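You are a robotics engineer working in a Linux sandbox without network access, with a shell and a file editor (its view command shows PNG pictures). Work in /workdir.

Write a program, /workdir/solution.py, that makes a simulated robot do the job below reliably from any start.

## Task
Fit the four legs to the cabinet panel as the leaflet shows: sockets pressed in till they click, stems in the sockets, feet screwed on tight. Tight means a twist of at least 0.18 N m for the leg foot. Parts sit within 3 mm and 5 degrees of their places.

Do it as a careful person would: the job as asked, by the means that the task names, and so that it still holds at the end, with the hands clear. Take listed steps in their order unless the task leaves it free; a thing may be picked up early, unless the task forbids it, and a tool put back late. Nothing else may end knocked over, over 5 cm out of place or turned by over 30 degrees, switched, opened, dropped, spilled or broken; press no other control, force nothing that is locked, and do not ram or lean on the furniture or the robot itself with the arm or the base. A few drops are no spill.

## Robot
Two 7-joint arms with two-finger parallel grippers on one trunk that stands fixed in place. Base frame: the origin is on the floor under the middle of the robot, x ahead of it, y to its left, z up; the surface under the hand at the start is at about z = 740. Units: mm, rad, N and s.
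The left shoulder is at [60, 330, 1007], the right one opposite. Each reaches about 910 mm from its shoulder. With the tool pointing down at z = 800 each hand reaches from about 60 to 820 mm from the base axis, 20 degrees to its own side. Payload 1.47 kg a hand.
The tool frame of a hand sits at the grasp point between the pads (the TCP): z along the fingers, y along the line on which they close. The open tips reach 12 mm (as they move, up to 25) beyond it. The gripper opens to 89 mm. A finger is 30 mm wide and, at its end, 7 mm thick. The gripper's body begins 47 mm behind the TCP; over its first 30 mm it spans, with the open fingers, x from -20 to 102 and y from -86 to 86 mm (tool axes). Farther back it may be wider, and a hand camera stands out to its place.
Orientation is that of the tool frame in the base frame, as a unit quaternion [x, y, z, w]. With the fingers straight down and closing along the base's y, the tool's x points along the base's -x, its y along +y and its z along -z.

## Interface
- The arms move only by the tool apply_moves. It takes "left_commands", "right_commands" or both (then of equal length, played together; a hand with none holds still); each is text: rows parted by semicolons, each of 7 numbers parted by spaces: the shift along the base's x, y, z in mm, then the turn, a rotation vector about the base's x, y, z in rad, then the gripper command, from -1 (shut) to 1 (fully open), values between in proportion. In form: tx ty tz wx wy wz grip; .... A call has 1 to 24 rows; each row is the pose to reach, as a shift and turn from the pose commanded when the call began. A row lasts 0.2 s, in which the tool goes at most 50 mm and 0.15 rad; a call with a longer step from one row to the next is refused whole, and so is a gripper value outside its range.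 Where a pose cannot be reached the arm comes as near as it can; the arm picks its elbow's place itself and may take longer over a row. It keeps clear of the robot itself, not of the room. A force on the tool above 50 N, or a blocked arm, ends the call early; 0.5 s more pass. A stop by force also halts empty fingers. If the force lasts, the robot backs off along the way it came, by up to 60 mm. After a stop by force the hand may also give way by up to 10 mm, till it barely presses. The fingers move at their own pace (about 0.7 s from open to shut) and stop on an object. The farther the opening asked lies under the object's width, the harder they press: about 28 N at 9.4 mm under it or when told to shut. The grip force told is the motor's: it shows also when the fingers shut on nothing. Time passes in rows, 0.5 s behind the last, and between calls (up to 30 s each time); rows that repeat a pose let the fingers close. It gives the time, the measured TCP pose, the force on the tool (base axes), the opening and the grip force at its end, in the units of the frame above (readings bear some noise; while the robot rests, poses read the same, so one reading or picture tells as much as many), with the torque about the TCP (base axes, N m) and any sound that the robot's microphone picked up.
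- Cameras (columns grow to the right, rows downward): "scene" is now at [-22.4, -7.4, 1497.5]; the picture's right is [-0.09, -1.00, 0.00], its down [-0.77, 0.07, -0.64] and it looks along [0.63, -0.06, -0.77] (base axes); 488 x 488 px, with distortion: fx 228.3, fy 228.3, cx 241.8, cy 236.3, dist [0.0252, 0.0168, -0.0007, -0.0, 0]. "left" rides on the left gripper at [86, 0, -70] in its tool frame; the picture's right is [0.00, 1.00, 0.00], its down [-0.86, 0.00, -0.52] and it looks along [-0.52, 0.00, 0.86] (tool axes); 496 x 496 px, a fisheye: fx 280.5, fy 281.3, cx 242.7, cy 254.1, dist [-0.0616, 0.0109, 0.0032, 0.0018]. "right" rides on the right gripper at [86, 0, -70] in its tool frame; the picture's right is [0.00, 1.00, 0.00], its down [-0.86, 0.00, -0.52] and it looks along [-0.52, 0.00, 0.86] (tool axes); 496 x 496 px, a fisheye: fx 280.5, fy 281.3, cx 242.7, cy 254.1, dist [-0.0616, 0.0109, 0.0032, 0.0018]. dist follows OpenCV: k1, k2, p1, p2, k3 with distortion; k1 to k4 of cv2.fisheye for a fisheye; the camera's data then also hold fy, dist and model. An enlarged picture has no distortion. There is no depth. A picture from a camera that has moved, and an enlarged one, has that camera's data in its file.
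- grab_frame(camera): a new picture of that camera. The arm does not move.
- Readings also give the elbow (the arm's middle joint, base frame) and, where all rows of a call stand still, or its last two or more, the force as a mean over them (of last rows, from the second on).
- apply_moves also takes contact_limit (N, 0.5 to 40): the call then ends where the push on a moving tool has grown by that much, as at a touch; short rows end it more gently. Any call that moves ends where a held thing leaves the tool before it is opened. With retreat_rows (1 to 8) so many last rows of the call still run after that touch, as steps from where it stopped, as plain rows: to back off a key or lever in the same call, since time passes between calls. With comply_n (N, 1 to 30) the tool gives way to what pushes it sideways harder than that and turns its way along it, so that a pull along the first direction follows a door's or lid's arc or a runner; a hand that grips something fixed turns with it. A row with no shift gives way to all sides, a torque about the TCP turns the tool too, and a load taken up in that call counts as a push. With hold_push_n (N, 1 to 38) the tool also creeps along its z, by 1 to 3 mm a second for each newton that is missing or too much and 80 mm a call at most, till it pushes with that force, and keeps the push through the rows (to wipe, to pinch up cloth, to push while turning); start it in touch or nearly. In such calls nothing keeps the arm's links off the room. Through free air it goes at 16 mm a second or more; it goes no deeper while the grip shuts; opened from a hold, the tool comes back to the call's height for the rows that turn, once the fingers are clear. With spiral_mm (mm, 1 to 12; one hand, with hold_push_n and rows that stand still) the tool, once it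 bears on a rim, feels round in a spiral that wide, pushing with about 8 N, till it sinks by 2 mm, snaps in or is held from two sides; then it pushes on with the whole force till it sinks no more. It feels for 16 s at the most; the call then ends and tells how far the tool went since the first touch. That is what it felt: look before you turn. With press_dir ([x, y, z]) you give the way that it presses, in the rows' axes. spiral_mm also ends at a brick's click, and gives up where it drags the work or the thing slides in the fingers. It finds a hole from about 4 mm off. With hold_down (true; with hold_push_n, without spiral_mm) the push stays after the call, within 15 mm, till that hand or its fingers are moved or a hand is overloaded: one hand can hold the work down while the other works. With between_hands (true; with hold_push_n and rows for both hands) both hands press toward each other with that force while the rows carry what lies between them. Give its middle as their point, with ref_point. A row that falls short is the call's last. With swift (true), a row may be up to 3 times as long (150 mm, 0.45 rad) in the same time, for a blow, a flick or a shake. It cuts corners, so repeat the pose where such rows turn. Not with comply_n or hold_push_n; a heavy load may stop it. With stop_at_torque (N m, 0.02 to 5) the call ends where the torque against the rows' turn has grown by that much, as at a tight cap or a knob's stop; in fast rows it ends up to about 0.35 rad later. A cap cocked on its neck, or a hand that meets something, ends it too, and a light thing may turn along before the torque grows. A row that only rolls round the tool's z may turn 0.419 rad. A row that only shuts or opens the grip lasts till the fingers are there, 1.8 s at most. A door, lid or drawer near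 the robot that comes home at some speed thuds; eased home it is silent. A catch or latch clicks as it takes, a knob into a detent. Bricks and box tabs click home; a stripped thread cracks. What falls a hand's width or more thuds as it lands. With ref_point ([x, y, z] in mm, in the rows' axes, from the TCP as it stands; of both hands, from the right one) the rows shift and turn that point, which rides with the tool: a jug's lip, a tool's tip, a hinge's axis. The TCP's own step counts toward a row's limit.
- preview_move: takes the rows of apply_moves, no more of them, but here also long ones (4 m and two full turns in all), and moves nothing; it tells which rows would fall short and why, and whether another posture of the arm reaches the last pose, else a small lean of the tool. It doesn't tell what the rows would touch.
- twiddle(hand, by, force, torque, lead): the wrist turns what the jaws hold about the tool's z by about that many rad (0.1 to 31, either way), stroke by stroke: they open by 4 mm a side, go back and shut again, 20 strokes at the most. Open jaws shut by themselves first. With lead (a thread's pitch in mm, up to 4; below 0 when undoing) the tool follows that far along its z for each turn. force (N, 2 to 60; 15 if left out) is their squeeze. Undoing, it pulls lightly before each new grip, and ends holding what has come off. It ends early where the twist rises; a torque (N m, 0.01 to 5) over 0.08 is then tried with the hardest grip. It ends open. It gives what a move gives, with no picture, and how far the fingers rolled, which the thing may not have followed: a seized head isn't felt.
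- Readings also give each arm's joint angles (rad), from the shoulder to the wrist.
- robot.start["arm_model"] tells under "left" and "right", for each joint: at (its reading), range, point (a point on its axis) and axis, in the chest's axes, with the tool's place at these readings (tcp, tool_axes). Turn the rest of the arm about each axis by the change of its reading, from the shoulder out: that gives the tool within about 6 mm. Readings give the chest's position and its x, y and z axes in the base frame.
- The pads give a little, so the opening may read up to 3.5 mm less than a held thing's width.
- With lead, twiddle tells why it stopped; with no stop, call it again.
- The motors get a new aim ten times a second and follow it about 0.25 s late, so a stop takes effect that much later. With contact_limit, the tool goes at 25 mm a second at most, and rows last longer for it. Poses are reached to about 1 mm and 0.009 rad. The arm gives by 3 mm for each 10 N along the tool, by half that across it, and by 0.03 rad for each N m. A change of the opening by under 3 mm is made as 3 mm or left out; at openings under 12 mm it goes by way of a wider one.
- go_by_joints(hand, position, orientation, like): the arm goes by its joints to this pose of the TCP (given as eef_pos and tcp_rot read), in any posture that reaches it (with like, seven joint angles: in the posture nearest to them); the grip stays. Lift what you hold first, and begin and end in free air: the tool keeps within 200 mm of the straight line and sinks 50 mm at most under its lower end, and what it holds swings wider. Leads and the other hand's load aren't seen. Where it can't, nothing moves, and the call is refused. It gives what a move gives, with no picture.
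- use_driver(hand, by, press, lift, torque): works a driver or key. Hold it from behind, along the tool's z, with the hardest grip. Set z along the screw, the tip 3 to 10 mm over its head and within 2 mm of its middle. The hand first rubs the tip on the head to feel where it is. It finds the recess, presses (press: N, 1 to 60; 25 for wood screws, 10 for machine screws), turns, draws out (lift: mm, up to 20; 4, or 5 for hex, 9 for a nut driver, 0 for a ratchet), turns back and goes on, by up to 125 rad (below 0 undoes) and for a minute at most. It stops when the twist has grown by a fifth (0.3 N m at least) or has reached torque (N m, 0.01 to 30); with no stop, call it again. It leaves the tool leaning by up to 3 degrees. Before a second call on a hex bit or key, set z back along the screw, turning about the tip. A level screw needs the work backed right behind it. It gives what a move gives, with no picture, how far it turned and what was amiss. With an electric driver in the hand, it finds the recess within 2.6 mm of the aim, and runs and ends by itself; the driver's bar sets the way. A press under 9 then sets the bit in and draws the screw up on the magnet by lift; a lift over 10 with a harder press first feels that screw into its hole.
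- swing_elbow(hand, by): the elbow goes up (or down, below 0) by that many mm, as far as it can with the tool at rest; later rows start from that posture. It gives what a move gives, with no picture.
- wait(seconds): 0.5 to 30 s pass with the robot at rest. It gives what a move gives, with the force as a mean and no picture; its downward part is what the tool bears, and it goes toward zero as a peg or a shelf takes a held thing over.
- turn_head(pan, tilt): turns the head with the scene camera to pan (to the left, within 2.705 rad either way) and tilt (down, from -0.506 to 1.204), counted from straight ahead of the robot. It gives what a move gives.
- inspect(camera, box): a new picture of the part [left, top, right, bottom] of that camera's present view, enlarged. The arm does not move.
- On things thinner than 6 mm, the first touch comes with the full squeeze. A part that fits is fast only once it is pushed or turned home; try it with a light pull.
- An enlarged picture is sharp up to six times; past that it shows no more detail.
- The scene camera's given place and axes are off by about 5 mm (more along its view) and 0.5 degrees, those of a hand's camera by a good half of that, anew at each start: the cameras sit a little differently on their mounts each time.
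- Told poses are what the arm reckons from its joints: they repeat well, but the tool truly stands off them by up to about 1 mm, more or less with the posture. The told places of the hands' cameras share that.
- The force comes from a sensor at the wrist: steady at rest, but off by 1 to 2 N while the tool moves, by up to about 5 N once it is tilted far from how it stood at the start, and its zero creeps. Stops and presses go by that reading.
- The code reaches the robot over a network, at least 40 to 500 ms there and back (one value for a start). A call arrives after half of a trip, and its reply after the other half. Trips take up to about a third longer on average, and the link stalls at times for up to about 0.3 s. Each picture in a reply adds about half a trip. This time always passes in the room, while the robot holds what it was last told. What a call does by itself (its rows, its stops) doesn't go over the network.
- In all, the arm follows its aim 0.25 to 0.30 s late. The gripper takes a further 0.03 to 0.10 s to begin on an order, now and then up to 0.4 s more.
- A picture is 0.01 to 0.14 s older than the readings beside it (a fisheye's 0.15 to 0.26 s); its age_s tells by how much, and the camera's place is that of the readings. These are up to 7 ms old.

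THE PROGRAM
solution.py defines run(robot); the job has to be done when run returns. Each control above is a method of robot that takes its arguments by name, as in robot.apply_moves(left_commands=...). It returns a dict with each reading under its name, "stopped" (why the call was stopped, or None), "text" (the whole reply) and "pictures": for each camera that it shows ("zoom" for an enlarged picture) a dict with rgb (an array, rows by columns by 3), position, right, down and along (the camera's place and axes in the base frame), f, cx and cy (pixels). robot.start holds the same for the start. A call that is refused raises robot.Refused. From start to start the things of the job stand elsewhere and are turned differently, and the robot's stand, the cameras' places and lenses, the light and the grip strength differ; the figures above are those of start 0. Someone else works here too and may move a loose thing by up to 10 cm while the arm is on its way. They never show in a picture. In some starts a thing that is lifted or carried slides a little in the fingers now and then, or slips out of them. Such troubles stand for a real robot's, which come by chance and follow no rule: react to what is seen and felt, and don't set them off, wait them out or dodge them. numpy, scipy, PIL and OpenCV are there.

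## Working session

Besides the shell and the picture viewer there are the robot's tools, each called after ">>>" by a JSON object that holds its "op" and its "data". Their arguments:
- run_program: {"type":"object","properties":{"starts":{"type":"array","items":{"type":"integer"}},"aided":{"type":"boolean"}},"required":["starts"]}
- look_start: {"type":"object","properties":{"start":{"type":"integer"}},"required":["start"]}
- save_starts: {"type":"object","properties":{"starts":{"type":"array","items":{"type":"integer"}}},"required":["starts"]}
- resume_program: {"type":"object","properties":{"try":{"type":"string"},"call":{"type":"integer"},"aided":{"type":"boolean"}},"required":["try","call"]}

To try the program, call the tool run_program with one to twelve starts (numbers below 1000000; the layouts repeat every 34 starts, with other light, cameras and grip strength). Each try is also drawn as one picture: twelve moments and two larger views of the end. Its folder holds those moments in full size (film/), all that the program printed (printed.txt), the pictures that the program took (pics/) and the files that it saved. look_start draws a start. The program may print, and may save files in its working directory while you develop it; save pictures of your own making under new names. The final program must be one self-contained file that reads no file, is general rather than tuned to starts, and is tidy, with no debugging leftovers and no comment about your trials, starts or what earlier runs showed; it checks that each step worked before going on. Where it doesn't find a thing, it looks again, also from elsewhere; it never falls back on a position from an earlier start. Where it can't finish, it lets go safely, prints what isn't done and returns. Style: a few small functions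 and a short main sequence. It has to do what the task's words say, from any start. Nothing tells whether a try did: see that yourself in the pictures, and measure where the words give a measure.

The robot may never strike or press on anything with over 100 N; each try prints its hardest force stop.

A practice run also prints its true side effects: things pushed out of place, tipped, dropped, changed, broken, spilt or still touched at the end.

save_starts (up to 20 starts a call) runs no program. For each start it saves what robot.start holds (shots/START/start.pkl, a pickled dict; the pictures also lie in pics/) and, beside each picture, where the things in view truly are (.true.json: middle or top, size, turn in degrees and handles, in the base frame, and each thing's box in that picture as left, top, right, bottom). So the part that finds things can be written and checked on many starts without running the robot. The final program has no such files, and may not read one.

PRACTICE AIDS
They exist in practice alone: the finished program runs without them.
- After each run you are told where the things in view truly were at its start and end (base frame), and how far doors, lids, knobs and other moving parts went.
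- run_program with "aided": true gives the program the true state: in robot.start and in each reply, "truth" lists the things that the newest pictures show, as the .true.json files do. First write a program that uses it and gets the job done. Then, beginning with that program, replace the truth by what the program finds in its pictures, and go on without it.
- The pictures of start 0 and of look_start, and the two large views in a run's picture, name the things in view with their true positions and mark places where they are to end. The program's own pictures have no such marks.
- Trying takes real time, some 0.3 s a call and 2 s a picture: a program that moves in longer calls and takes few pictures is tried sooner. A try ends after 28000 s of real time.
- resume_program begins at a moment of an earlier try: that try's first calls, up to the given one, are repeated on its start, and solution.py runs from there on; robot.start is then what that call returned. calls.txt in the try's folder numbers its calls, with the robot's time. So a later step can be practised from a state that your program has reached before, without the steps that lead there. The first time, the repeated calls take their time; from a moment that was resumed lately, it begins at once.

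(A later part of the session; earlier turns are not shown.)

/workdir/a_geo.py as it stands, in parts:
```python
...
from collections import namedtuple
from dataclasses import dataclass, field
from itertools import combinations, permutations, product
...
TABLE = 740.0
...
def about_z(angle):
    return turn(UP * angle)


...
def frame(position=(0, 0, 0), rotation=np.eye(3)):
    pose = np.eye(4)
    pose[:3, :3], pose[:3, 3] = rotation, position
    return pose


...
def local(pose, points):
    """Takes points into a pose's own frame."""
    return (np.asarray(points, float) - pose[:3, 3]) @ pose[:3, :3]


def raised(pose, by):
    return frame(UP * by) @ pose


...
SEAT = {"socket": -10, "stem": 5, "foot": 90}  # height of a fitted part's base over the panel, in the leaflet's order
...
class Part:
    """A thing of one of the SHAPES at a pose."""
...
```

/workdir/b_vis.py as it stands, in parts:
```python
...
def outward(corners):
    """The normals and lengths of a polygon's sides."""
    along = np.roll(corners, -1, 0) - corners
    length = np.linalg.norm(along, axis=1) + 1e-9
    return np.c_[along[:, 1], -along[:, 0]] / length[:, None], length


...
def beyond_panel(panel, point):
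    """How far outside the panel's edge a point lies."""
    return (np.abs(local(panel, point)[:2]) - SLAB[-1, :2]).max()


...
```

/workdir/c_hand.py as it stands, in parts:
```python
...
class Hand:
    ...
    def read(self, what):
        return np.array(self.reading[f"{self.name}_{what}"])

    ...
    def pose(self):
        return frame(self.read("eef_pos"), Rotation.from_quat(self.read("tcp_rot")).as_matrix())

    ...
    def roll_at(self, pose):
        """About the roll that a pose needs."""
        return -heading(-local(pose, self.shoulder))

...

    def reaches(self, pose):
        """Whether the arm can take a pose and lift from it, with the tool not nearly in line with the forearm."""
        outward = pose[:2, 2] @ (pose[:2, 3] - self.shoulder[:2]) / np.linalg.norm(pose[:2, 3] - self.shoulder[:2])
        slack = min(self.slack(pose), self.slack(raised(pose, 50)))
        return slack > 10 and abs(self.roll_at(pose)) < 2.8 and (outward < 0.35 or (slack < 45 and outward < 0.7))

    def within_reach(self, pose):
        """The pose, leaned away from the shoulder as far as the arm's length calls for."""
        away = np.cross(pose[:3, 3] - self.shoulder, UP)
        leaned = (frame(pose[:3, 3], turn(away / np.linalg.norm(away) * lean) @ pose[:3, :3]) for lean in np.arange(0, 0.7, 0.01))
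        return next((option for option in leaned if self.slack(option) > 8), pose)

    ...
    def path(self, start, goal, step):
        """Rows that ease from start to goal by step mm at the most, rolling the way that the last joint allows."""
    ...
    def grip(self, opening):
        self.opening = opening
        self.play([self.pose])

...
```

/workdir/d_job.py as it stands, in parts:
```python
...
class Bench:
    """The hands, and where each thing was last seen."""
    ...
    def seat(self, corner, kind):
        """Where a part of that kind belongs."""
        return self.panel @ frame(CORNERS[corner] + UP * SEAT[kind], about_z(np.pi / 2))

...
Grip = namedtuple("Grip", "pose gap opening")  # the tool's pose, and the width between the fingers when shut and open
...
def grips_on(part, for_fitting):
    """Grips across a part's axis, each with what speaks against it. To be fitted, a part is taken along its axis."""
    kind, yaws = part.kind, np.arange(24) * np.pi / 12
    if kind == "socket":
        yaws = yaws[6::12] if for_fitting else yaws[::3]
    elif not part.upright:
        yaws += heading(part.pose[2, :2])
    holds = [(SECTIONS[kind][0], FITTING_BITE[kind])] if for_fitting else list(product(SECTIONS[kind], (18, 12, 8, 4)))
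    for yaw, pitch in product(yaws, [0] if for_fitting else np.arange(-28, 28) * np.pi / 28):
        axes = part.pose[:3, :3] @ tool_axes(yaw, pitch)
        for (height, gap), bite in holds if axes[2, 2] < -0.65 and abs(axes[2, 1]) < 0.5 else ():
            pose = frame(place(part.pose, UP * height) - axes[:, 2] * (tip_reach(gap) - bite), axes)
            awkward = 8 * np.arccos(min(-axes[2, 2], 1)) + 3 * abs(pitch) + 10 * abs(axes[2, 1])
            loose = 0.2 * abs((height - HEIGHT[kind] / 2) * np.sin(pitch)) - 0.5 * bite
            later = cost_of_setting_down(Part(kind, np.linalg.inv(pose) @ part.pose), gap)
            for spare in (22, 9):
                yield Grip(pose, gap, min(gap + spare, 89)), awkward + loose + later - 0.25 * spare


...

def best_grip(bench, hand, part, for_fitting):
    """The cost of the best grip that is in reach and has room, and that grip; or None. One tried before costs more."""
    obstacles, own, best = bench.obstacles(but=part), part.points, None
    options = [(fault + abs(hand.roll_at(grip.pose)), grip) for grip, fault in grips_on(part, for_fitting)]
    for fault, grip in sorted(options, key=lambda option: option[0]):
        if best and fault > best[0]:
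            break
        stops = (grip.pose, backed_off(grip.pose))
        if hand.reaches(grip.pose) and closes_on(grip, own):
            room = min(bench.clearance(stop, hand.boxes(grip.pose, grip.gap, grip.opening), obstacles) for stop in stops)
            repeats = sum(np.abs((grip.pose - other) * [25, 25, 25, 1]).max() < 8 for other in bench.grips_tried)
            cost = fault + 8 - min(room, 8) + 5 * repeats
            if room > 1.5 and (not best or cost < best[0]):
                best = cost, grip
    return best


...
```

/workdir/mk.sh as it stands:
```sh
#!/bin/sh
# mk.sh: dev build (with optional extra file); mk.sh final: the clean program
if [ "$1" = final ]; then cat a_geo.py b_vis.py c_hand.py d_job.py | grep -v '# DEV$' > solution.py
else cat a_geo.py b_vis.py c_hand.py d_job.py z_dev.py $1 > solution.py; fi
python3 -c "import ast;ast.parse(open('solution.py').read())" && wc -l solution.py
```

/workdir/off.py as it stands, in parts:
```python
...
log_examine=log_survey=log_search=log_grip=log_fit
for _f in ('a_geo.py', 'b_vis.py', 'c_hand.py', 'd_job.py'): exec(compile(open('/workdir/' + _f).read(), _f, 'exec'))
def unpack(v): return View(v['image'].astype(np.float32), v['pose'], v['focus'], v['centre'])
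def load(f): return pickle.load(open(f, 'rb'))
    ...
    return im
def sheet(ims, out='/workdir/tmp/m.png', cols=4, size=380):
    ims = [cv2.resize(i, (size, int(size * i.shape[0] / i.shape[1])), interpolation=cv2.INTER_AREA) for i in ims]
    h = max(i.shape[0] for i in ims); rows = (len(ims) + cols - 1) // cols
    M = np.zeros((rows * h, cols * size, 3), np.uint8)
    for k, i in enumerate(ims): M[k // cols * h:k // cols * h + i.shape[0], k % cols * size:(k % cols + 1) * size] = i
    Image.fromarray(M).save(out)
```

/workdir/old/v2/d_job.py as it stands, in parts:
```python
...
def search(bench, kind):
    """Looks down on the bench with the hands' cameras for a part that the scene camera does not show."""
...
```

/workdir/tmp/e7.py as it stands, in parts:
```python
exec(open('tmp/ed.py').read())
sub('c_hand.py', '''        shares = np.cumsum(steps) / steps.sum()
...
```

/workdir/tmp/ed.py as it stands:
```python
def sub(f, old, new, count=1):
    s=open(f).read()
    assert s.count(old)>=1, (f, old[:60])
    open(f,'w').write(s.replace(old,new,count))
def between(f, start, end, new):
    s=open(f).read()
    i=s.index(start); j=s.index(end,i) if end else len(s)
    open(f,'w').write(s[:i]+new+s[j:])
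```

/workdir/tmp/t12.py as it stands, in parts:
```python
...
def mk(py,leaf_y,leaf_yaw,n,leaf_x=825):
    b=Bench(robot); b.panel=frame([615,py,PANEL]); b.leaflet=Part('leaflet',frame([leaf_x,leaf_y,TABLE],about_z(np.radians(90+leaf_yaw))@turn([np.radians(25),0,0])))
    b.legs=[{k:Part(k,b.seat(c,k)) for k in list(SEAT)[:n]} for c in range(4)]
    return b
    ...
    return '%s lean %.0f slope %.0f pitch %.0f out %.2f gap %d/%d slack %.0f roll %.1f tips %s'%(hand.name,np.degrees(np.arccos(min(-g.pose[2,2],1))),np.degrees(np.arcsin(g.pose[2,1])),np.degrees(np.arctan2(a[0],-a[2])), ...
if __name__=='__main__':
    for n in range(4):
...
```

```bash
cd /workdir && python3 - <<'EOF'
import glob,re
k=0
for f in sorted(glob.glob('runs/02[3-7]_*/log.txt')):
    L=open(f).read().split('\n'); J=open(f.replace('log.txt','joints.txt')).read().split('\n')
    for i,l in enumerate(L):
        if re.search(r'grip lean (39|32) .* pitch (39|32) ',l) and k<5:
            k+=1; c=int(l[1:].split()[0]); print(f[5:17],l.split(']')[1][:70])
            for j in J:
                if j and c-3<=int(j.split()[0])<=c+13 and int(j.split()[0]) not in (c+2,c+3): print('    ',j[:75])
EOF
```

```text
023_start37/     grip lean 39 slope 0 pitch 39 roll -0.1 gap 34/56 slack 42 tips at
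     226 r [ 842. -317.  960.] [ 0.36  0.77 -0.5   1.31  0.68  0.51 -0.46] [290.
     227 r [ 842. -317.  890.] [ 0.32  0.85 -0.4   1.36  0.74  0.36 -0.54] [306.
     230 r [ 842. -316.  837.] [ 0.27  0.93 -0.31  1.34  0.78  0.29 -0.6 ] [320.
     233 r [ 877. -314.  795.] [ 0.22  1.15 -0.31  1.07  0.75  0.32 -0.53] [344.
     233 r [ 877. -314.  795.] [ 0.22  1.15 -0.31  1.07  0.75  0.32 -0.53] [344.
     234 r [683. -89. 963.] [ 1.41  0.95 -1.28  1.59  0.48  0.82  0.78] [149.0, 
     235 r [612.  -8. 880.] [ 1.57  1.18 -1.29  1.52  0.5   0.99  1.2 ] [112.0, 
     238 r [612.  -8. 832.] [ 1.55  1.23 -1.23  1.54  0.53  0.92  1.24] [116.0, 
     239 r [612.  -7. 826.] [ 1.54  1.24 -1.22  1.54  0.53  0.92  1.24] [117.1, 
     240 r [611.  -7. 826.] [ 1.55  1.24 -1.22  1.54  0.53  0.91  1.24] [115.9, 
     241 r [588.  17. 884.] [ 1.62  1.16 -1.28  1.52  0.47  1.03  1.26] [97.0, -
     242 r [587.  16. 976.] [ 1.62  1.06 -1.38  1.42  0.41  1.19  1.21] [99.0, -
023_start44/     grip lean 39 slope 0 pitch 39 roll -0.0 gap 34/56 slack 23 tips at
     176 l [792.   0. 960.] [ 0.72  0.85 -0.46  1.18  0.55  0.54 -0.28] [265.2, 
     177 l [792.  -2. 890.] [ 0.69  0.93 -0.39  1.22  0.59  0.4  -0.33] [276.0, 
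     180 l [790.  -4. 837.] [ 0.66  1.   -0.32  1.23  0.61  0.3  -0.38] [285.9, 
     183 l [820. -18. 795.] [ 0.61  1.25 -0.34  0.9   0.57  0.37 -0.27] [310.0, 
     183 l [820. -18. 795.] [ 0.61  1.25 -0.34  0.9   0.57  0.37 -0.27] [310.0, 
     184 l [637. -24. 850.] [ 0.21  0.7   0.24  1.55  0.7   0.76 -1.67] [280.1, 
     187 l [637. -24. 802.] [ 0.21  0.79  0.26  1.55  0.72  0.69 -1.73] [296.1, 
     188 l [637. -25. 794.] [ 0.21  0.81  0.27  1.55  0.73  0.68 -1.74] [298.0, 
     189 l [637. -24. 794.] [ 0.21  0.81  0.27  1.55  0.73  0.68 -1.74] [298.0, 
     190 l [637.  10. 852.] [ 0.14  0.66  0.26  1.61  0.7   0.78 -1.72] [275.0, 
     191 l [638. -29. 910.] [ 0.65  0.84 -0.17  0.98  0.13  1.32 -0.02] [267.1, 
023_start45/     grip lean 39 slope -0 pitch 39 roll -0.1 gap 34/56 slack 25 tips a
     189 r [ 856. -391.  890.] [-0.14  0.86  0.08  1.29 -0.05  0.33 -0.03] [315.
     192 r [ 857. -391.  837.] [-0.15  0.95  0.09  1.29 -0.06  0.23 -0.05] [326.
     195 r [ 891. -392.  794.] [-0.13  1.2   0.09  0.96 -0.05  0.31 -0.06] [350.
     195 r [ 891. -392.  794.] [-0.13  1.2   0.09  0.96 -0.05  0.31 -0.06] [350.
     196 r [ 706. -160.  962.] [ 0.98  0.48 -0.75  1.8  -0.22  0.48  0.9 ] [184.
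     197 r [611. -39. 879.] [ 1.35  0.63 -0.84  1.86 -0.31  0.58  1.45] [141.1, 
     200 r [611. -39. 831.] [ 1.32  0.73 -0.8   1.87 -0.29  0.5   1.49] [150.9, 
     201 r [612. -39. 825.] [ 1.32  0.74 -0.79  1.87 -0.29  0.48  1.5 ] [153.0, 
     202 r [612. -39. 824.] [ 1.32  0.74 -0.79  1.87 -0.29  0.48  1.5 ] [153.0, 
     203 r [582. -22. 883.] [ 1.45  0.6  -0.87  1.9  -0.34  0.62  1.51] [123.1, 
     204 r [582. -22. 975.] [ 1.5   0.44 -0.92  1.81 -0.38  0.82  1.43] [112.0, 
025_start37/     grip lean 39 slope 0 pitch 39 roll -0.1 gap 34/56 slack 42 tips at
     314 r [ 842. -318.  960.] [ 0.36  0.78 -0.5   1.31  0.68  0.52 -0.46] [291.
     315 r [ 842. -318.  890.] [ 0.32  0.85 -0.4   1.36  0.74  0.36 -0.54] [305.
     318 r [ 842. -316.  837.] [ 0.28  0.94 -0.33  1.34  0.78  0.28 -0.57] [320.
     321 r [ 876. -314.  794.] [ 0.24  1.15 -0.33  1.08  0.74  0.33 -0.5 ] [344.
     321 r [ 876. -314.  794.] [ 0.24  1.15 -0.33  1.08  0.74  0.33 -0.5 ] [344.
     322 r [ 611. -392.  850.] [-0.4   0.39  0.1   2.    0.91  0.83 -2.02] [208.
     325 r [ 612. -393.  802.] [-0.37  0.49  0.08  1.99  0.98  0.78 -2.12] [232.
     326 r [ 612. -393.  795.] [-0.38  0.5   0.08  1.99  0.99  0.76 -2.13] [235.
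     327 r [ 612. -393.  795.] [-0.38  0.5   0.08  1.99  0.99  0.76 -2.13] [235.
     328 r [ 594. -422.  853.] [-0.42  0.36  0.04  2.01  0.9   0.89 -2.06] [200.
     329 r [ 615. -390.  910.] [ 0.02  0.35 -0.14  1.75  0.06  1.04 -0.14] [210.
025_start45/     grip lean 39 slope -0 pitch 39 roll -0.1 gap 34/56 slack 25 tips a
     317 r [ 856. -391.  960.] [-0.41  0.85  0.52  1.2  -0.61  0.55  0.29] [299.
     318 r [ 856. -390.  890.] [-0.39  0.92  0.45  1.26 -0.66  0.38  0.35] [311.
     321 r [ 857. -391.  837.] [-0.38  1.02  0.41  1.24 -0.67  0.31  0.33] [323.
     324 r [ 891. -392.  795.] [-0.3   1.25  0.41  0.93 -0.63  0.38  0.25] [346.
     324 r [ 891. -392.  795.] [-0.3   1.25  0.41  0.93 -0.63  0.38  0.25] [346.
     325 r [ 612. -416.  851.] [ 0.16  0.39 -0.13  2.   -0.9   0.81  2.  ] [218.
     326 r [ 612. -417.  850.] [ 0.16  0.4  -0.13  1.99 -0.89  0.82  2.  ] [220.
     327 r [ 612. -417.  850.] [ 0.16  0.4  -0.13  1.99 -0.89  0.82  2.  ] [220.
     328 r [ 612. -417.  850.] [ 0.16  0.4  -0.13  1.99 -0.89  0.82  2.  ] [220.
     329 r [ 604. -384.  908.] [ 0.21  0.28 -0.09  1.98 -0.81  0.96  1.94] [189.
     330 r [ 603. -384.  976.] [ 0.21  0.18 -0.08  1.91 -0.75  1.09  1.82] [164.
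     331 r [ 199. -620. 1030.] [-1.06 -0.54 -0.04  2.36 -0.03  1.32 -2.04] [7.2,
```

```bash
cd /workdir && sed -n '/^def corners_for/,/^def free_spots/p' d_job.py | head -32; cat > tmp/e8.py <<'EOF'
exec(open('tmp/ed.py').read())
sub('a_geo.py', 'from dataclasses', 'from copy import copy\nfrom dataclasses')
between('c_hand.py', '    def reaches(self, pose):', '    def within_reach', '''    def outward(self, pose):
        """The sine of the tool's lean away from the shoulder."""
        away = pose[:2, 3] - self.shoulder[:2]
        return pose[:2, 2] @ away / np.linalg.norm(away)

    def strain(self, pose):
        """What speaks against a pose for the wrist."""
        return abs(self.roll_at(pose)) + 50 * max(self.outward(pose) - 0.65, 0)

    def reaches(self, pose):
        """Whether the arm can take a pose and lift from it, with the tool not nearly in line with the forearm."""
        slack = min(self.slack(pose), self.slack(raised(pose, 50)))
        most_outward = 0.8 if slack < 25 else 0.7 if slack < 45 else 0.35
        return slack > 10 and abs(self.roll_at(pose)) < 2.8 and self.outward(pose) < most_outward

''')
sub('d_job.py', 'if axes[2, 2] < -0.65 and', 'if axes[2, 2] < -0.6 and')
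sub('d_job.py', '(fault + abs(hand.roll_at(grip.pose)), grip)', '(fault + hand.strain(grip.pose), grip)')
sub('d_job.py', 'def best_grip(bench, hand, part, for_fitting):', 'def best_grip(bench, hand, part, for_fitting, least_room=1.5):')
sub('d_job.py', 'if room > 1.5 and (not best', 'if room > least_room and (not best')
EOF
python3 tmp/e8.py; cat > tmp/t13.py <<'EOF'
import sys; sys.path.insert(0,'/workdir'); sys.path.insert(0,'/workdir/tmp')
import off
from t12 import *
from multiprocessing import Pool
real=off.grips_on; cache={}
def cached(part,ff):
    k=(part.kind,ff)
    if k not in cache: cache[k]=list(real(Part(part.kind,frame(rotation=part.pose[:3,:3])),ff))
    T=frame(part.pose[:3,3])
    return [(Grip(T@g.pose,g.gap,g.opening),f) for g,f in cache[k]]
off.grips_on=cached
def cell(a):
    kind,py,x,y=a; n=list(SEAT).index(kind); r={'foot':18,'stem':17,'socket':26}[kind]
    part=Part(kind,frame([x,y,TABLE],about_z(0.5)))
    if abs(y-py)<215+r and x<755+r: return '#'
    if abs(y-py)<210+r+8 and x>825-r-8: return 'L'
    for m,ch in ((n+1,'.'),(n,'p'),(max(n-1,0),'e')):
        b=mk(py,py,0,m); b.loose=[part]
        if any(best_grip(b,h,part,False) for h in sorted(b.hands,key=lambda h:abs(h.shoulder[1]-y)) if np.linalg.norm(h.shoulder-part.middle)<935): return ch
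    return 'X'
if __name__=='__main__':
  with Pool(2) as p:
    for kind in sys.argv[1].split(','):
        for py in map(int,sys.argv[2].split(',')):
            ys=range(640,-561,-40); xs=(930,915,900,880,850,820,795,775)
            out=p.map(cell,[(kind,py,x,y) for x in xs for y in ys],4)
            print(kind,py,'y from 640 to -560 by 40')
            for i,x in enumerate(xs): print(x,''.join(out[i*len(ys):(i+1)*len(ys)]))
EOF
time timeout 560 python3 tmp/t13.py foot,stem -50,250
```

```text
def corners_for(bench, hand, kind):
    """The corners lacking that kind which a hand can work at; first those that the other one is farthest from."""
    def slacks(corner):
        pose = frame(bench.seat(corner, "foot")[:3, 3] + UP * 45, tool_axes(0))
        return hand.slack(pose), max(each.slack(pose) for each in bench.hands if each is not hand)

    corners = [corner for corner in bench.lacking(kind) if slacks(corner)[0] > min(slacks(corner)[1], 20)]
    return sorted(corners, key=lambda corner: slacks(corner)[1])


def choose_move(bench, kind):
    """The hand and the part to go on with, and whether it can fit that part at once.

    Parts on the panel come first; where none of the kind can be gripped, a neighbour is moved out of the way.
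    """
    parts = [part for part in bench.loose if part.kind == kind]
    on_panel = [part for part in parts if beyond_panel(bench.panel, part.middle) < 10]
    neighbours = [other for other in bench.loose
                  if other.kind != kind and any(np.linalg.norm(other.middle - part.middle) < 100 for part in parts)]
    for group, for_fitting in [*product((on_panel, parts), (True, False)), (neighbours, False)]:
        pairs = [(hand, part) for hand, part in product(bench.hands, group)
                 if not for_fitting or (part.upright and corners_for(bench, hand, kind))]
        moves = [(hand, part, best[0] + beyond_panel(bench.panel, part.middle) / 30)
                 for hand, part in pairs if (best := best_grip(bench, hand, part, for_fitting))]
        if moves:
            choices = [hand for hand, _, _ in moves].count
            hand, part, _ = min(moves, key=lambda move: (choices(move[0]) if for_fitting else 0, move[2]))
            return hand, part, for_fitting
    raise Trouble(f"no {kind} can be gripped" if parts else f"no further {kind} was found")


def free_spots(bench, hand, taker):
foot -50 y from 640 to -560 by 40
930 XXXXX......XLLLLLLLLLLLLX...XXX
915 XXX........XLLLLLLLLLLLL......X
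900 XX.........XLLLLLLLLLLLL.......
880 ............LLLLLLLLLLLL.......
850 ............LLLLLLLLLLLL.......
820 ............LLLLLLLLLLLL.......
795 .............pp.....pp.........
775 .............ppp....pp.........
foot 250 y from 640 to -560 by 40
930 XXXXLLLLLLLLLLLLXXXXXX......XXX
915 XXXXLLLLLLLLLLLLXXXX..........X
900 XX.XLLLLLLLLLLLLXX.............
880 ....LLLLLLLLLLLLX..............
850 ....LLLLLLLLLLLL...............
820 ....LLLLLLLLLLLL...............
795 ......pp....ppp................
775 ......pp.....ppp...............
stem -50 y from 640 to -560 by 40
930 XXXX.......XLLLLLLLLLLLL.....XX
915 XX.........XLLLLLLLLLLLL.......
900 X...........LLLLLLLLLLLL.......
880 ............LLLLLLLLLLLL.......
850 ............LLLLLLLLLLLL.......
820 ............LLLLLLLLLLLL.......
795 ...............................
775 ...............................
stem 250 y from 640 to -560 by 40
930 XXXXLLLLLLLLLLLLXXXX.........XX
915 XXXXLLLLLLLLLLLLXXX............
900 X...LLLLLLLLLLLLXX.............
880 ....LLLLLLLLLLLL...............
850 ....LLLLLLLLLLLL...............
820 ....LLLLLLLLLLLL...............
795 ...............................
775 ...............................
real	2m22.054s
user	4m31.614s
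sys	0m0.213s
```

```bash
cd /workdir && cat > tmp/e9.py <<'EOF'
exec(open('tmp/ed.py').read())
between('d_job.py', 'def choose_move(bench, kind):', '        pairs = [(hand, part)', '''def gets_shut_in(bench, part, kind):
    """Whether a part beside the panel would be left without a roomy grip once the legs have their parts of a kind."""
    later = copy(bench)
    later.loose = [part]
    later.legs = [{**leg, kind: Part(kind, bench.seat(corner, kind))} for corner, leg in enumerate(bench.legs)]
    return 10 < beyond_panel(bench.panel, part.middle) < 100 and not any(
        best_grip(later, hand, part, for_fitting, 5) for for_fitting, hand in product((True, False), bench.hands))


def choose_move(bench, kind):
    """The hand and the part to go on with, and whether it can fit that part at once.

    Parts that the growing legs would shut in are brought out first, and those on the panel come next.
    Where none of the kind can be gripped, a neighbour is moved out of the way.
    """
    parts = [part for part in bench.loose if part.kind == kind]
    cramped = [part for part in bench.loose if gets_shut_in(bench, part, kind)]
    on_panel = [part for part in parts if beyond_panel(bench.panel, part.middle) < 10]
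    neighbours = [other for other in bench.loose
                  if other.kind != kind and any(np.linalg.norm(other.middle - part.middle) < 100 for part in parts)]
    for group, for_fitting in [(cramped, False), *product((on_panel, parts), (True, False)), (neighbours, False)]:
''')
EOF
python3 tmp/e9.py; cat > tmp/t14.py <<'EOF'
# which parts of the known layouts count as shut in, at each stage
import sys; sys.path.insert(0,'/workdir'); sys.path.insert(0,'/workdir/tmp')
from t12 import *
from multiprocessing import Pool
def one(f):
    d=load(f); b=Bench(robot); b.panel=d['panel']; b.leaflet=Part('leaflet',d['leaflet']); out=[]; t=time.process_time()
    for n,kind in enumerate(SEAT):
        b.legs=[{k:Part(k,b.seat(c,k)) for k in list(SEAT)[:n]} for c in range(4)]
        b.loose=[Part(k,p) for k,p,_ in d['loose'] if list(SEAT).index(k)>=n]
        out+=[(kind,p.kind,local(b.panel,p.middle)[:2].round().tolist()) for p in b.loose if gets_shut_in(b,p,kind)]
    return f[14:25],len(d['loose']),out,round(time.process_time()-t,1)
if __name__=='__main__':
    fs=[sorted(glob.glob(r+'/d*_survey.pkl'))[0] for r in sorted(glob.glob('/workdir/runs/02[3-7]_*')) if glob.glob(r+'/d*_survey.pkl')]
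    with Pool(2) as p:
        R=p.map(one,fs,1)
    print(len(R),max(r[3] for r in R))
    for r in R:
        if r[2]: print(*r)
    for py,xy,k in ((50,(773,-83),'foot'),(50,(772,14),'stem'),(150,(771,-29),'stem'),(50,(776,-53),'stem'),(250,(800,-36),'foot'),(150,(782,-137),'foot'),(50,(421,109),'foot')):
        for n,kind in enumerate(SEAT):
            b=mk(py,py,0,n); part=Part(k,frame([*xy,TABLE])); b.loose=[part]
            if n<=list(SEAT).index(k) and gets_shut_in(b,part,kind): print(py,xy,k,'shut in by',kind)
EOF
time python3 tmp/t14.py
```

```text
40 6.6
50 (773, -83) foot shut in by stem
50 (773, -83) foot shut in by foot
real	0m52.351s
user	1m23.701s
sys	0m0.164s
```

```bash
cd /workdir && ./mk.sh
```

```text
1541 solution.py
```

>>> {"op": "run_program", "data": {"starts": [22,25,23,24,28,59], "aided": true}}

```text
start 22: the program ran to its end; ended at 1043 s after 506 calls; force stops 0; side effects: none; picture: runs/029_start22/film.png
truly, at the start (base frame, mm): leg stem middle [624.0, -221.0, 790.0], turned 156.0 degrees; leg stem middle [899.0, -233.0, 790.0], turned -85.0 degrees; leg stem middle [635.0, -361.0, 790.0], turned 135.0 degrees; leg stem middle [543.0, -253.0, 790.0], turned -85.0 degrees; leg socket middle [450.0, 144.0, 758.0], turned -129.0 degrees; leg foot middle [458.0, -395.0, 755.0], turned -54.0 degrees; leg socket middle [542.0, 358.0, 757.0], turned -142.0 degrees; leg foot middle [445.0, -240.0, 755.0], turned 175.0 degrees; leg socket middle [712.0, 348.0, 757.0], turned -108.0 degrees; leg foot middle [773.0, -83.0, 755.0], turned 91.0 degrees; leg socket middle [536.0, 503.0, 757.0], turned 171.0 degrees; leg foot middle [426.0, -116.0, 755.0], turned 102.0 degrees
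truly, at the end (base frame, mm): leg stem middle [690.0, -90.0, 825.0], turned 147.0 degrees; leg stem middle [540.0, 190.0, 825.0], turned -33.0 degrees; leg stem middle [690.0, 190.0, 825.0], turned -153.0 degrees; leg stem middle [540.0, -90.0, 825.0], turned -93.0 degrees; leg socket middle [690.0, -90.0, 778.0], turned 90.0 degrees; leg foot middle [540.0, -90.0, 875.0], turned -3.0 degrees; leg socket middle [540.0, 190.0, 778.0], turned -90.0 degrees; leg foot middle [540.0, 190.0, 875.0], turned -137.0 degrees; leg socket middle [690.0, 190.0, 778.0], turned -90.0 degrees; leg foot middle [690.0, -90.0, 875.0], turned 88.0 degrees; leg socket middle [540.0, -90.0, 778.0], turned 90.0 degrees; leg foot middle [690.0, 190.0, 875.0], turned 119.0 degrees
Trying again: the socket has slid in the fingers.
Leg 2: socket pressed in till it clicked.
Leg 1: socket pressed in till it clicked.
Leg 3: socket pressed in till it clicked.
Leg 4: socket pressed in till it clicked.
Leg 2: stem pushed into its socket.
Leg 4: stem pushed into its socket.
Leg 1: stem pushed into its socket.
Leg 3: stem pushed into its socket.
Leg 2: foot screwed on with 0.27 N m.
Leg 1: foot screwed on with 0.28 N m.
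Leg 3: foot screwed on with 0.28 N m.
Leg 4: foot screwed on with 0.26 N m.

start 25: the program ran to its end; ended at 1400 s after 698 calls; force stops 0; side effects: none; picture: runs/029_start25/film.png
truly, at the start (base frame, mm): leg stem middle [647.0, -234.0, 790.0], turned 6.0 degrees; leg stem middle [771.0, -29.0, 790.0], turned 171.0 degrees; leg stem middle [456.0, -76.0, 790.0], turned -63.0 degrees; leg stem middle [701.0, -165.0, 790.0], turned 17.0 degrees; leg socket middle [456.0, 352.0, 758.0], turned 65.0 degrees; leg foot middle [555.0, -211.0, 755.0], turned 14.0 degrees; leg socket middle [456.0, 227.0, 758.0], turned -44.0 degrees; leg foot middle [605.0, -365.0, 755.0], turned -35.0 degrees; leg socket middle [650.0, 401.0, 758.0], turned 70.0 degrees; leg foot middle [912.0, -213.0, 755.0], turned -43.0 degrees; leg socket middle [482.0, 618.0, 757.0], turned 157.0 degrees; leg foot middle [542.0, -122.0, 755.0], turned 88.0 degrees
truly, at the end (base frame, mm): leg stem middle [690.0, 10.0, 825.0], turned 28.0 degrees; leg stem middle [540.0, 290.0, 825.0], turned -153.0 degrees; leg stem middle [690.0, 290.0, 825.0], turned -33.0 degrees; leg stem middle [540.0, 10.0, 825.0], turned 27.0 degrees; leg socket middle [690.0, 290.0, 778.0], turned 90.0 degrees; leg foot middle [540.0, 290.0, 875.0], turned 86.0 degrees; leg socket middle [690.0, 10.0, 778.0], turned -90.0 degrees; leg foot middle [540.0, 10.0, 875.0], turned 9.0 degrees; leg socket middle [540.0, 10.0, 778.0], turned 90.0 degrees; leg foot middle [690.0, 10.0, 875.0], turned 133.0 degrees; leg socket middle [540.0, 290.0, 778.0], turned 90.0 degrees; leg foot middle [690.0, 290.0, 875.0], turned 120.0 degrees
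Trying again: the socket has slid in the fingers.
Leg 1: socket pressed in till it clicked.
Leg 3: socket pressed in till it clicked.
Leg 2: socket pressed in till it clicked.
Leg 4: socket pressed in till it clicked.
Leg 1: stem pushed into its socket.
Leg 4: stem pushed into its socket.
Leg 3: stem pushed into its socket.
Leg 2: stem pushed into its socket.
Leg 1: foot screwed on with 0.28 N m.
Trying again: the grip missed the foot.
Leg 3: foot screwed on with 0.26 N m.
Leg 4: foot screwed on with 0.27 N m.
Trying again: the left hand was stopped: stopped in row 9 (left hand): the held thing left the tool; the commanded pose is now the measured one.
Trying again: the right hand fell short of its aim.
Leg 2: foot screwed on with 0.29 N m.

start 23: the program ran to its end; ended at 1479 s after 564 calls; force stops 0; side effects: none; picture: runs/029_start23/film.png
truly, at the start (base frame, mm): leg stem middle [590.0, -272.0, 790.0], turned 67.0 degrees; leg stem middle [517.0, -417.0, 790.0], turned -78.0 degrees; leg stem middle [915.0, -309.0, 790.0], turned -77.0 degrees; leg stem middle [795.0, -257.0, 790.0], turned 95.0 degrees; leg socket middle [477.0, 344.0, 757.0], turned -95.0 degrees; leg foot middle [462.0, -222.0, 755.0], turned 26.0 degrees; leg socket middle [597.0, 336.0, 757.0], turned 114.0 degrees; leg foot middle [444.0, -97.0, 755.0], turned -150.0 degrees; leg socket middle [705.0, 295.0, 757.0], turned 172.0 degrees; leg foot middle [495.0, -313.0, 755.0], turned 75.0 degrees; leg socket middle [728.0, 556.0, 757.0], turned 59.0 degrees; leg foot middle [761.0, -324.0, 755.0], turned 177.0 degrees
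truly, at the end (base frame, mm): leg stem middle [690.0, -90.0, 825.0], turned 88.0 degrees; leg stem middle [540.0, -90.0, 825.0], turned -33.0 degrees; leg stem middle [540.0, 190.0, 825.0], turned -153.0 degrees; leg stem middle [690.0, 190.0, 825.0], turned 149.0 degrees; leg socket middle [540.0, -90.0, 778.0], turned -90.0 degrees; leg foot middle [540.0, 190.0, 875.0], turned -117.0 degrees; leg socket middle [540.0, 190.0, 777.0], turned 90.0 degrees; leg foot middle [690.0, 190.0, 875.0], turned 32.0 degrees; leg socket middle [690.0, 190.0, 778.0], turned 90.0 degrees; leg foot middle [690.0, -90.0, 875.0], turned 109.0 degrees; leg socket middle [690.0, -90.0, 778.0], turned -90.0 degrees; leg foot middle [540.0, -90.0, 875.0], turned -148.0 degrees
Leg 1: socket pressed in till it clicked.
Leg 3: socket pressed in till it clicked.
Leg 4: socket pressed in till it clicked.
Leg 2: socket pressed in till it clicked.
Leg 2: stem pushed into its socket.
Leg 4: stem pushed into its socket.
Leg 1: stem pushed into its socket.
Leg 3: stem pushed into its socket.
Trying again: the left hand was stopped: stopped in row 10 (left hand): the held thing left the tool; the commanded pose is now the measured one.
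Leg 1: foot screwed on with 0.28 N m.
Leg 2: foot screwed on with 0.26 N m.
Leg 4: foot screwed on with 0.27 N m.
Leg 3: foot screwed on with 0.27 N m.

start 24: the program ran to its end; ended at 1075 s after 500 calls; force stops 0; side effects: none; picture: runs/029_start24/film.png
truly, at the start (base frame, mm): leg stem middle [651.0, -108.0, 790.0], turned 87.0 degrees; leg stem middle [596.0, -110.0, 790.0], turned -88.0 degrees; leg stem middle [614.0, -220.0, 790.0], turned 31.0 degrees; leg stem middle [460.0, -60.0, 790.0], turned -20.0 degrees; leg socket middle [455.0, 196.0, 758.0], turned -68.0 degrees; leg foot middle [505.0, -194.0, 755.0], turned -86.0 degrees; leg socket middle [494.0, 641.0, 757.0], turned 111.0 degrees; leg foot middle [555.0, -335.0, 755.0], turned -102.0 degrees; leg socket middle [524.0, 459.0, 757.0], turned -62.0 degrees; leg foot middle [782.0, -137.0, 755.0], turned 85.0 degrees; leg socket middle [703.0, 459.0, 757.0], turned 56.0 degrees; leg foot middle [753.0, -248.0, 755.0], turned 153.0 degrees
truly, at the end (base frame, mm): leg stem middle [540.0, 10.0, 825.0], turned 87.0 degrees; leg stem middle [540.0, 290.0, 825.0], turned -93.0 degrees; leg stem middle [690.0, 10.0, 825.0], turned 27.0 degrees; leg stem middle [690.0, 290.0, 825.0], turned 27.0 degrees; leg socket middle [540.0, 10.0, 778.0], turned -90.0 degrees; leg foot middle [690.0, 290.0, 875.0], turned -39.0 degrees; leg socket middle [690.0, 10.0, 778.0], turned 90.0 degrees; leg foot middle [690.0, 10.0, 875.0], turned -92.0 degrees; leg socket middle [690.0, 290.0, 778.0], turned -90.0 degrees; leg foot middle [540.0, 290.0, 875.0], turned 103.0 degrees; leg socket middle [540.0, 290.0, 778.0], turned 90.0 degrees; leg foot middle [540.0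, 10.0, 875.0], turned -180.0 degrees
Leg 4: socket pressed in till it clicked.
Leg 1: socket pressed in till it clicked.
Leg 3: socket pressed in till it clicked.
Leg 2: socket pressed in till it clicked.
Leg 1: stem pushed into its socket.
Leg 3: stem pushed into its socket.
Leg 4: stem pushed into its socket.
Leg 2: stem pushed into its socket.
Leg 1: foot screwed on with 0.26 N m.
Leg 4: foot screwed on with 0.27 N m.
Leg 3: foot screwed on with 0.27 N m.
Leg 2: foot screwed on with 0.26 N m.

start 28: the program ran to its end; ended at 1320 s after 635 calls; force stops 0; side effects: none; picture: runs/029_start28/film.png
truly, at the start (base frame, mm): leg stem middle [728.0, -202.0, 790.0], turned -174.0 degrees; leg stem middle [719.0, -84.0, 790.0], turned -43.0 degrees; leg stem middle [428.0, -68.0, 790.0], turned 13.0 degrees; leg stem middle [714.0, -268.0, 790.0], turned 69.0 degrees; leg socket middle [531.0, 449.0, 757.0], turned -121.0 degrees; leg foot middle [458.0, 27.0, 755.0], turned 69.0 degrees; leg socket middle [453.0, 302.0, 758.0], turned -123.0 degrees; leg foot middle [438.0, -205.0, 755.0], turned 76.0 degrees; leg socket middle [628.0, 469.0, 757.0], turned 76.0 degrees; leg foot middle [615.0, -125.0, 755.0], turned -31.0 degrees; leg socket middle [513.0, 578.0, 757.0], turned 126.0 degrees; leg foot middle [524.0, -143.0, 755.0], turned 25.0 degrees
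truly, at the end (base frame, mm): leg stem middle [540.0, 290.0, 825.0], turned -153.0 degrees; leg stem middle [540.0, 10.0, 825.0], turned -33.0 degrees; leg stem middle [690.0, 290.0, 825.0], turned 27.0 degrees; leg stem middle [690.0, 10.0, 825.0], turned 147.0 degrees; leg socket middle [690.0, 290.0, 778.0], turned -90.0 degrees; leg foot middle [690.0, 10.0, 875.0], turned 45.0 degrees; leg socket middle [690.0, 10.0, 778.0], turned -90.0 degrees; leg foot middle [540.0, 290.0, 875.0], turned 138.0 degrees; leg socket middle [540.0, 290.0, 778.0], turned 90.0 degrees; leg foot middle [540.0, 10.0, 875.0], turned -32.0 degrees; leg socket middle [540.0, 10.0, 778.0], turned 90.0 degrees; leg foot middle [690.0, 290.0, 875.0], turned 72.0 degrees
Leg 1: socket pressed in till it clicked.
Leg 3: socket pressed in till it clicked.
Trying again: the left hand was stopped: stopped in row 5 (left hand): the held thing left the tool; the commanded pose is now the measured one.
Leg 2: socket pressed in till it clicked.
Trying again: the left hand was stopped: stopped in row 12 (left hand): the held thing left the tool; the commanded pose is now the measured one.
Leg 4: socket pressed in till it clicked.
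Leg 1: stem pushed into its socket.
Leg 4: stem pushed into its socket.
Leg 3: stem pushed into its socket.
Leg 2: stem pushed into its socket.
Leg 1: foot screwed on with 0.27 N m.
Leg 3: foot screwed on with 0.26 N m.
Trying again: there is no room to grip the foot.
Leg 4: foot screwed on with 0.26 N m.
Trying again: the right hand was stopped: stopped in row 20 (right hand): the held thing left the tool; the commanded pose is now the measured one.
Leg 2: foot screwed on with 0.27 N m.

start 59: the program ran to its end; ended at 1207 s after 572 calls; force stops 0; side effects: none; picture: runs/029_start59/film.png
truly, at the start (base frame, mm): leg stem middle [647.0, -234.0, 790.0], turned 6.0 degrees; leg stem middle [771.0, -29.0, 790.0], turned 171.0 degrees; leg stem middle [456.0, -76.0, 790.0], turned -63.0 degrees; leg stem middle [701.0, -165.0, 790.0], turned 17.0 degrees; leg socket middle [456.0, 352.0, 758.0], turned 65.0 degrees; leg foot middle [555.0, -211.0, 755.0], turned 14.0 degrees; leg socket middle [456.0, 227.0, 758.0], turned -44.0 degrees; leg foot middle [605.0, -365.0, 755.0], turned -35.0 degrees; leg socket middle [650.0, 401.0, 758.0], turned 70.0 degrees; leg foot middle [912.0, -213.0, 755.0], turned -43.0 degrees; leg socket middle [482.0, 618.0, 757.0], turned 157.0 degrees; leg foot middle [542.0, -122.0, 755.0], turned 88.0 degrees
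truly, at the end (base frame, mm): leg stem middle [690.0, 10.0, 825.0], turned 28.0 degrees; leg stem middle [540.0, 290.0, 825.0], turned -153.0 degrees; leg stem middle [690.0, 290.0, 825.0], turned -33.0 degrees; leg stem middle [540.0, 10.0, 825.0], turned 27.0 degrees; leg socket middle [690.0, 290.0, 778.0], turned 90.0 degrees; leg foot middle [540.0, 10.0, 875.0], turned 41.0 degrees; leg socket middle [690.0, 10.0, 778.0], turned -90.0 degrees; leg foot middle [540.0, 290.0, 875.0], turned 60.0 degrees; leg socket middle [540.0, 10.0, 778.0], turned 90.0 degrees; leg foot middle [690.0, 10.0, 875.0], turned 25.0 degrees; leg socket middle [540.0, 290.0, 778.0], turned 90.0 degrees; leg foot middle [690.0, 290.0, 875.0], turned 167.0 degrees
Trying again: the socket has slid in the fingers.
Leg 1: socket pressed in till it clicked.
Leg 3: socket pressed in till it clicked.
Leg 2: socket pressed in till it clicked.
Leg 4: socket pressed in till it clicked.
Leg 1: stem pushed into its socket.
Leg 4: stem pushed into its socket.
Leg 3: stem pushed into its socket.
Leg 2: stem pushed into its socket.
Leg 1: foot screwed on with 0.26 N m.
Leg 4: foot screwed on with 0.28 N m.
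Leg 3: foot screwed on with 0.27 N m.
Leg 2: foot screwed on with 0.28 N m.
```

```bash
cd /workdir && ls && cat mk.sh && cat ev.sh && wc -l a_geo.py b_vis.py c_hand.py d_job.py z_dev.py && ls runs | tail -20
```

```text
a_geo.py
b_vis.py
body.py
c_hand.py
cal0.py
core.py
d_job.py
dat.py
dbg.py
det.py
dev.py
ev.sh
helpers.py
lay.py
lg.sh
lib0.py
mk.sh
mont.py
off.py
old
pics
runs
shots
solution.py
start0
t1.py
t2.py
t3.py
t4.py
t5.py
t6.py
t7.py
t8.py
tmp
vis.py
z_dev.py
#!/bin/sh
# mk.sh: dev build (with optional extra file); mk.sh final: the clean program
if [ "$1" = final ]; then cat a_geo.py b_vis.py c_hand.py d_job.py | grep -v '# DEV$' > solution.py
else cat a_geo.py b_vis.py c_hand.py d_job.py z_dev.py $1 > solution.py; fi
python3 -c "import ast;ast.parse(open('solution.py').read())" && wc -l solution.py
#!/bin/sh
# ev.sh RUN starts...: only the odd events
r=$1; shift
for s in "$@"; do d=runs/${r}_start$s; echo "== $d $(grep -c 'TEST DROP' $d/log.txt) drops; $(tail -n 1 $d/log.txt)"
grep 'TROUBLE\|EXAMINE\|SEARCH\|  ! \|REFUSED\|NUDGE' $d/log.txt | grep -v 'TROUBLE test\|heard: thud' | awk '/EXAMINE/{ if ($0 ~ /share (0\.[89]|1\.)/) next } /slid\?/{ if ($0 ~ /moved \[ *-?[0-2]\.[0-9]* +-?[0-2]\.[0-9]* +-?[0-2]\.[0-9]* *\]/) next } {print}' | cut -c1-${W:-175} | head -${N:-12}; done
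  169 a_geo.py
  429 b_vis.py
  194 c_hand.py
  675 d_job.py
   74 z_dev.py
 1541 total
027_start78
027_start80
028_start20
028_start21
028_start22
028_start23
028_start24
028_start25
028_start26
028_start27
028_start28
028_start29
028_start30
028_start31
029_start22
029_start23
029_start24
029_start25
029_start28
029_start59
```

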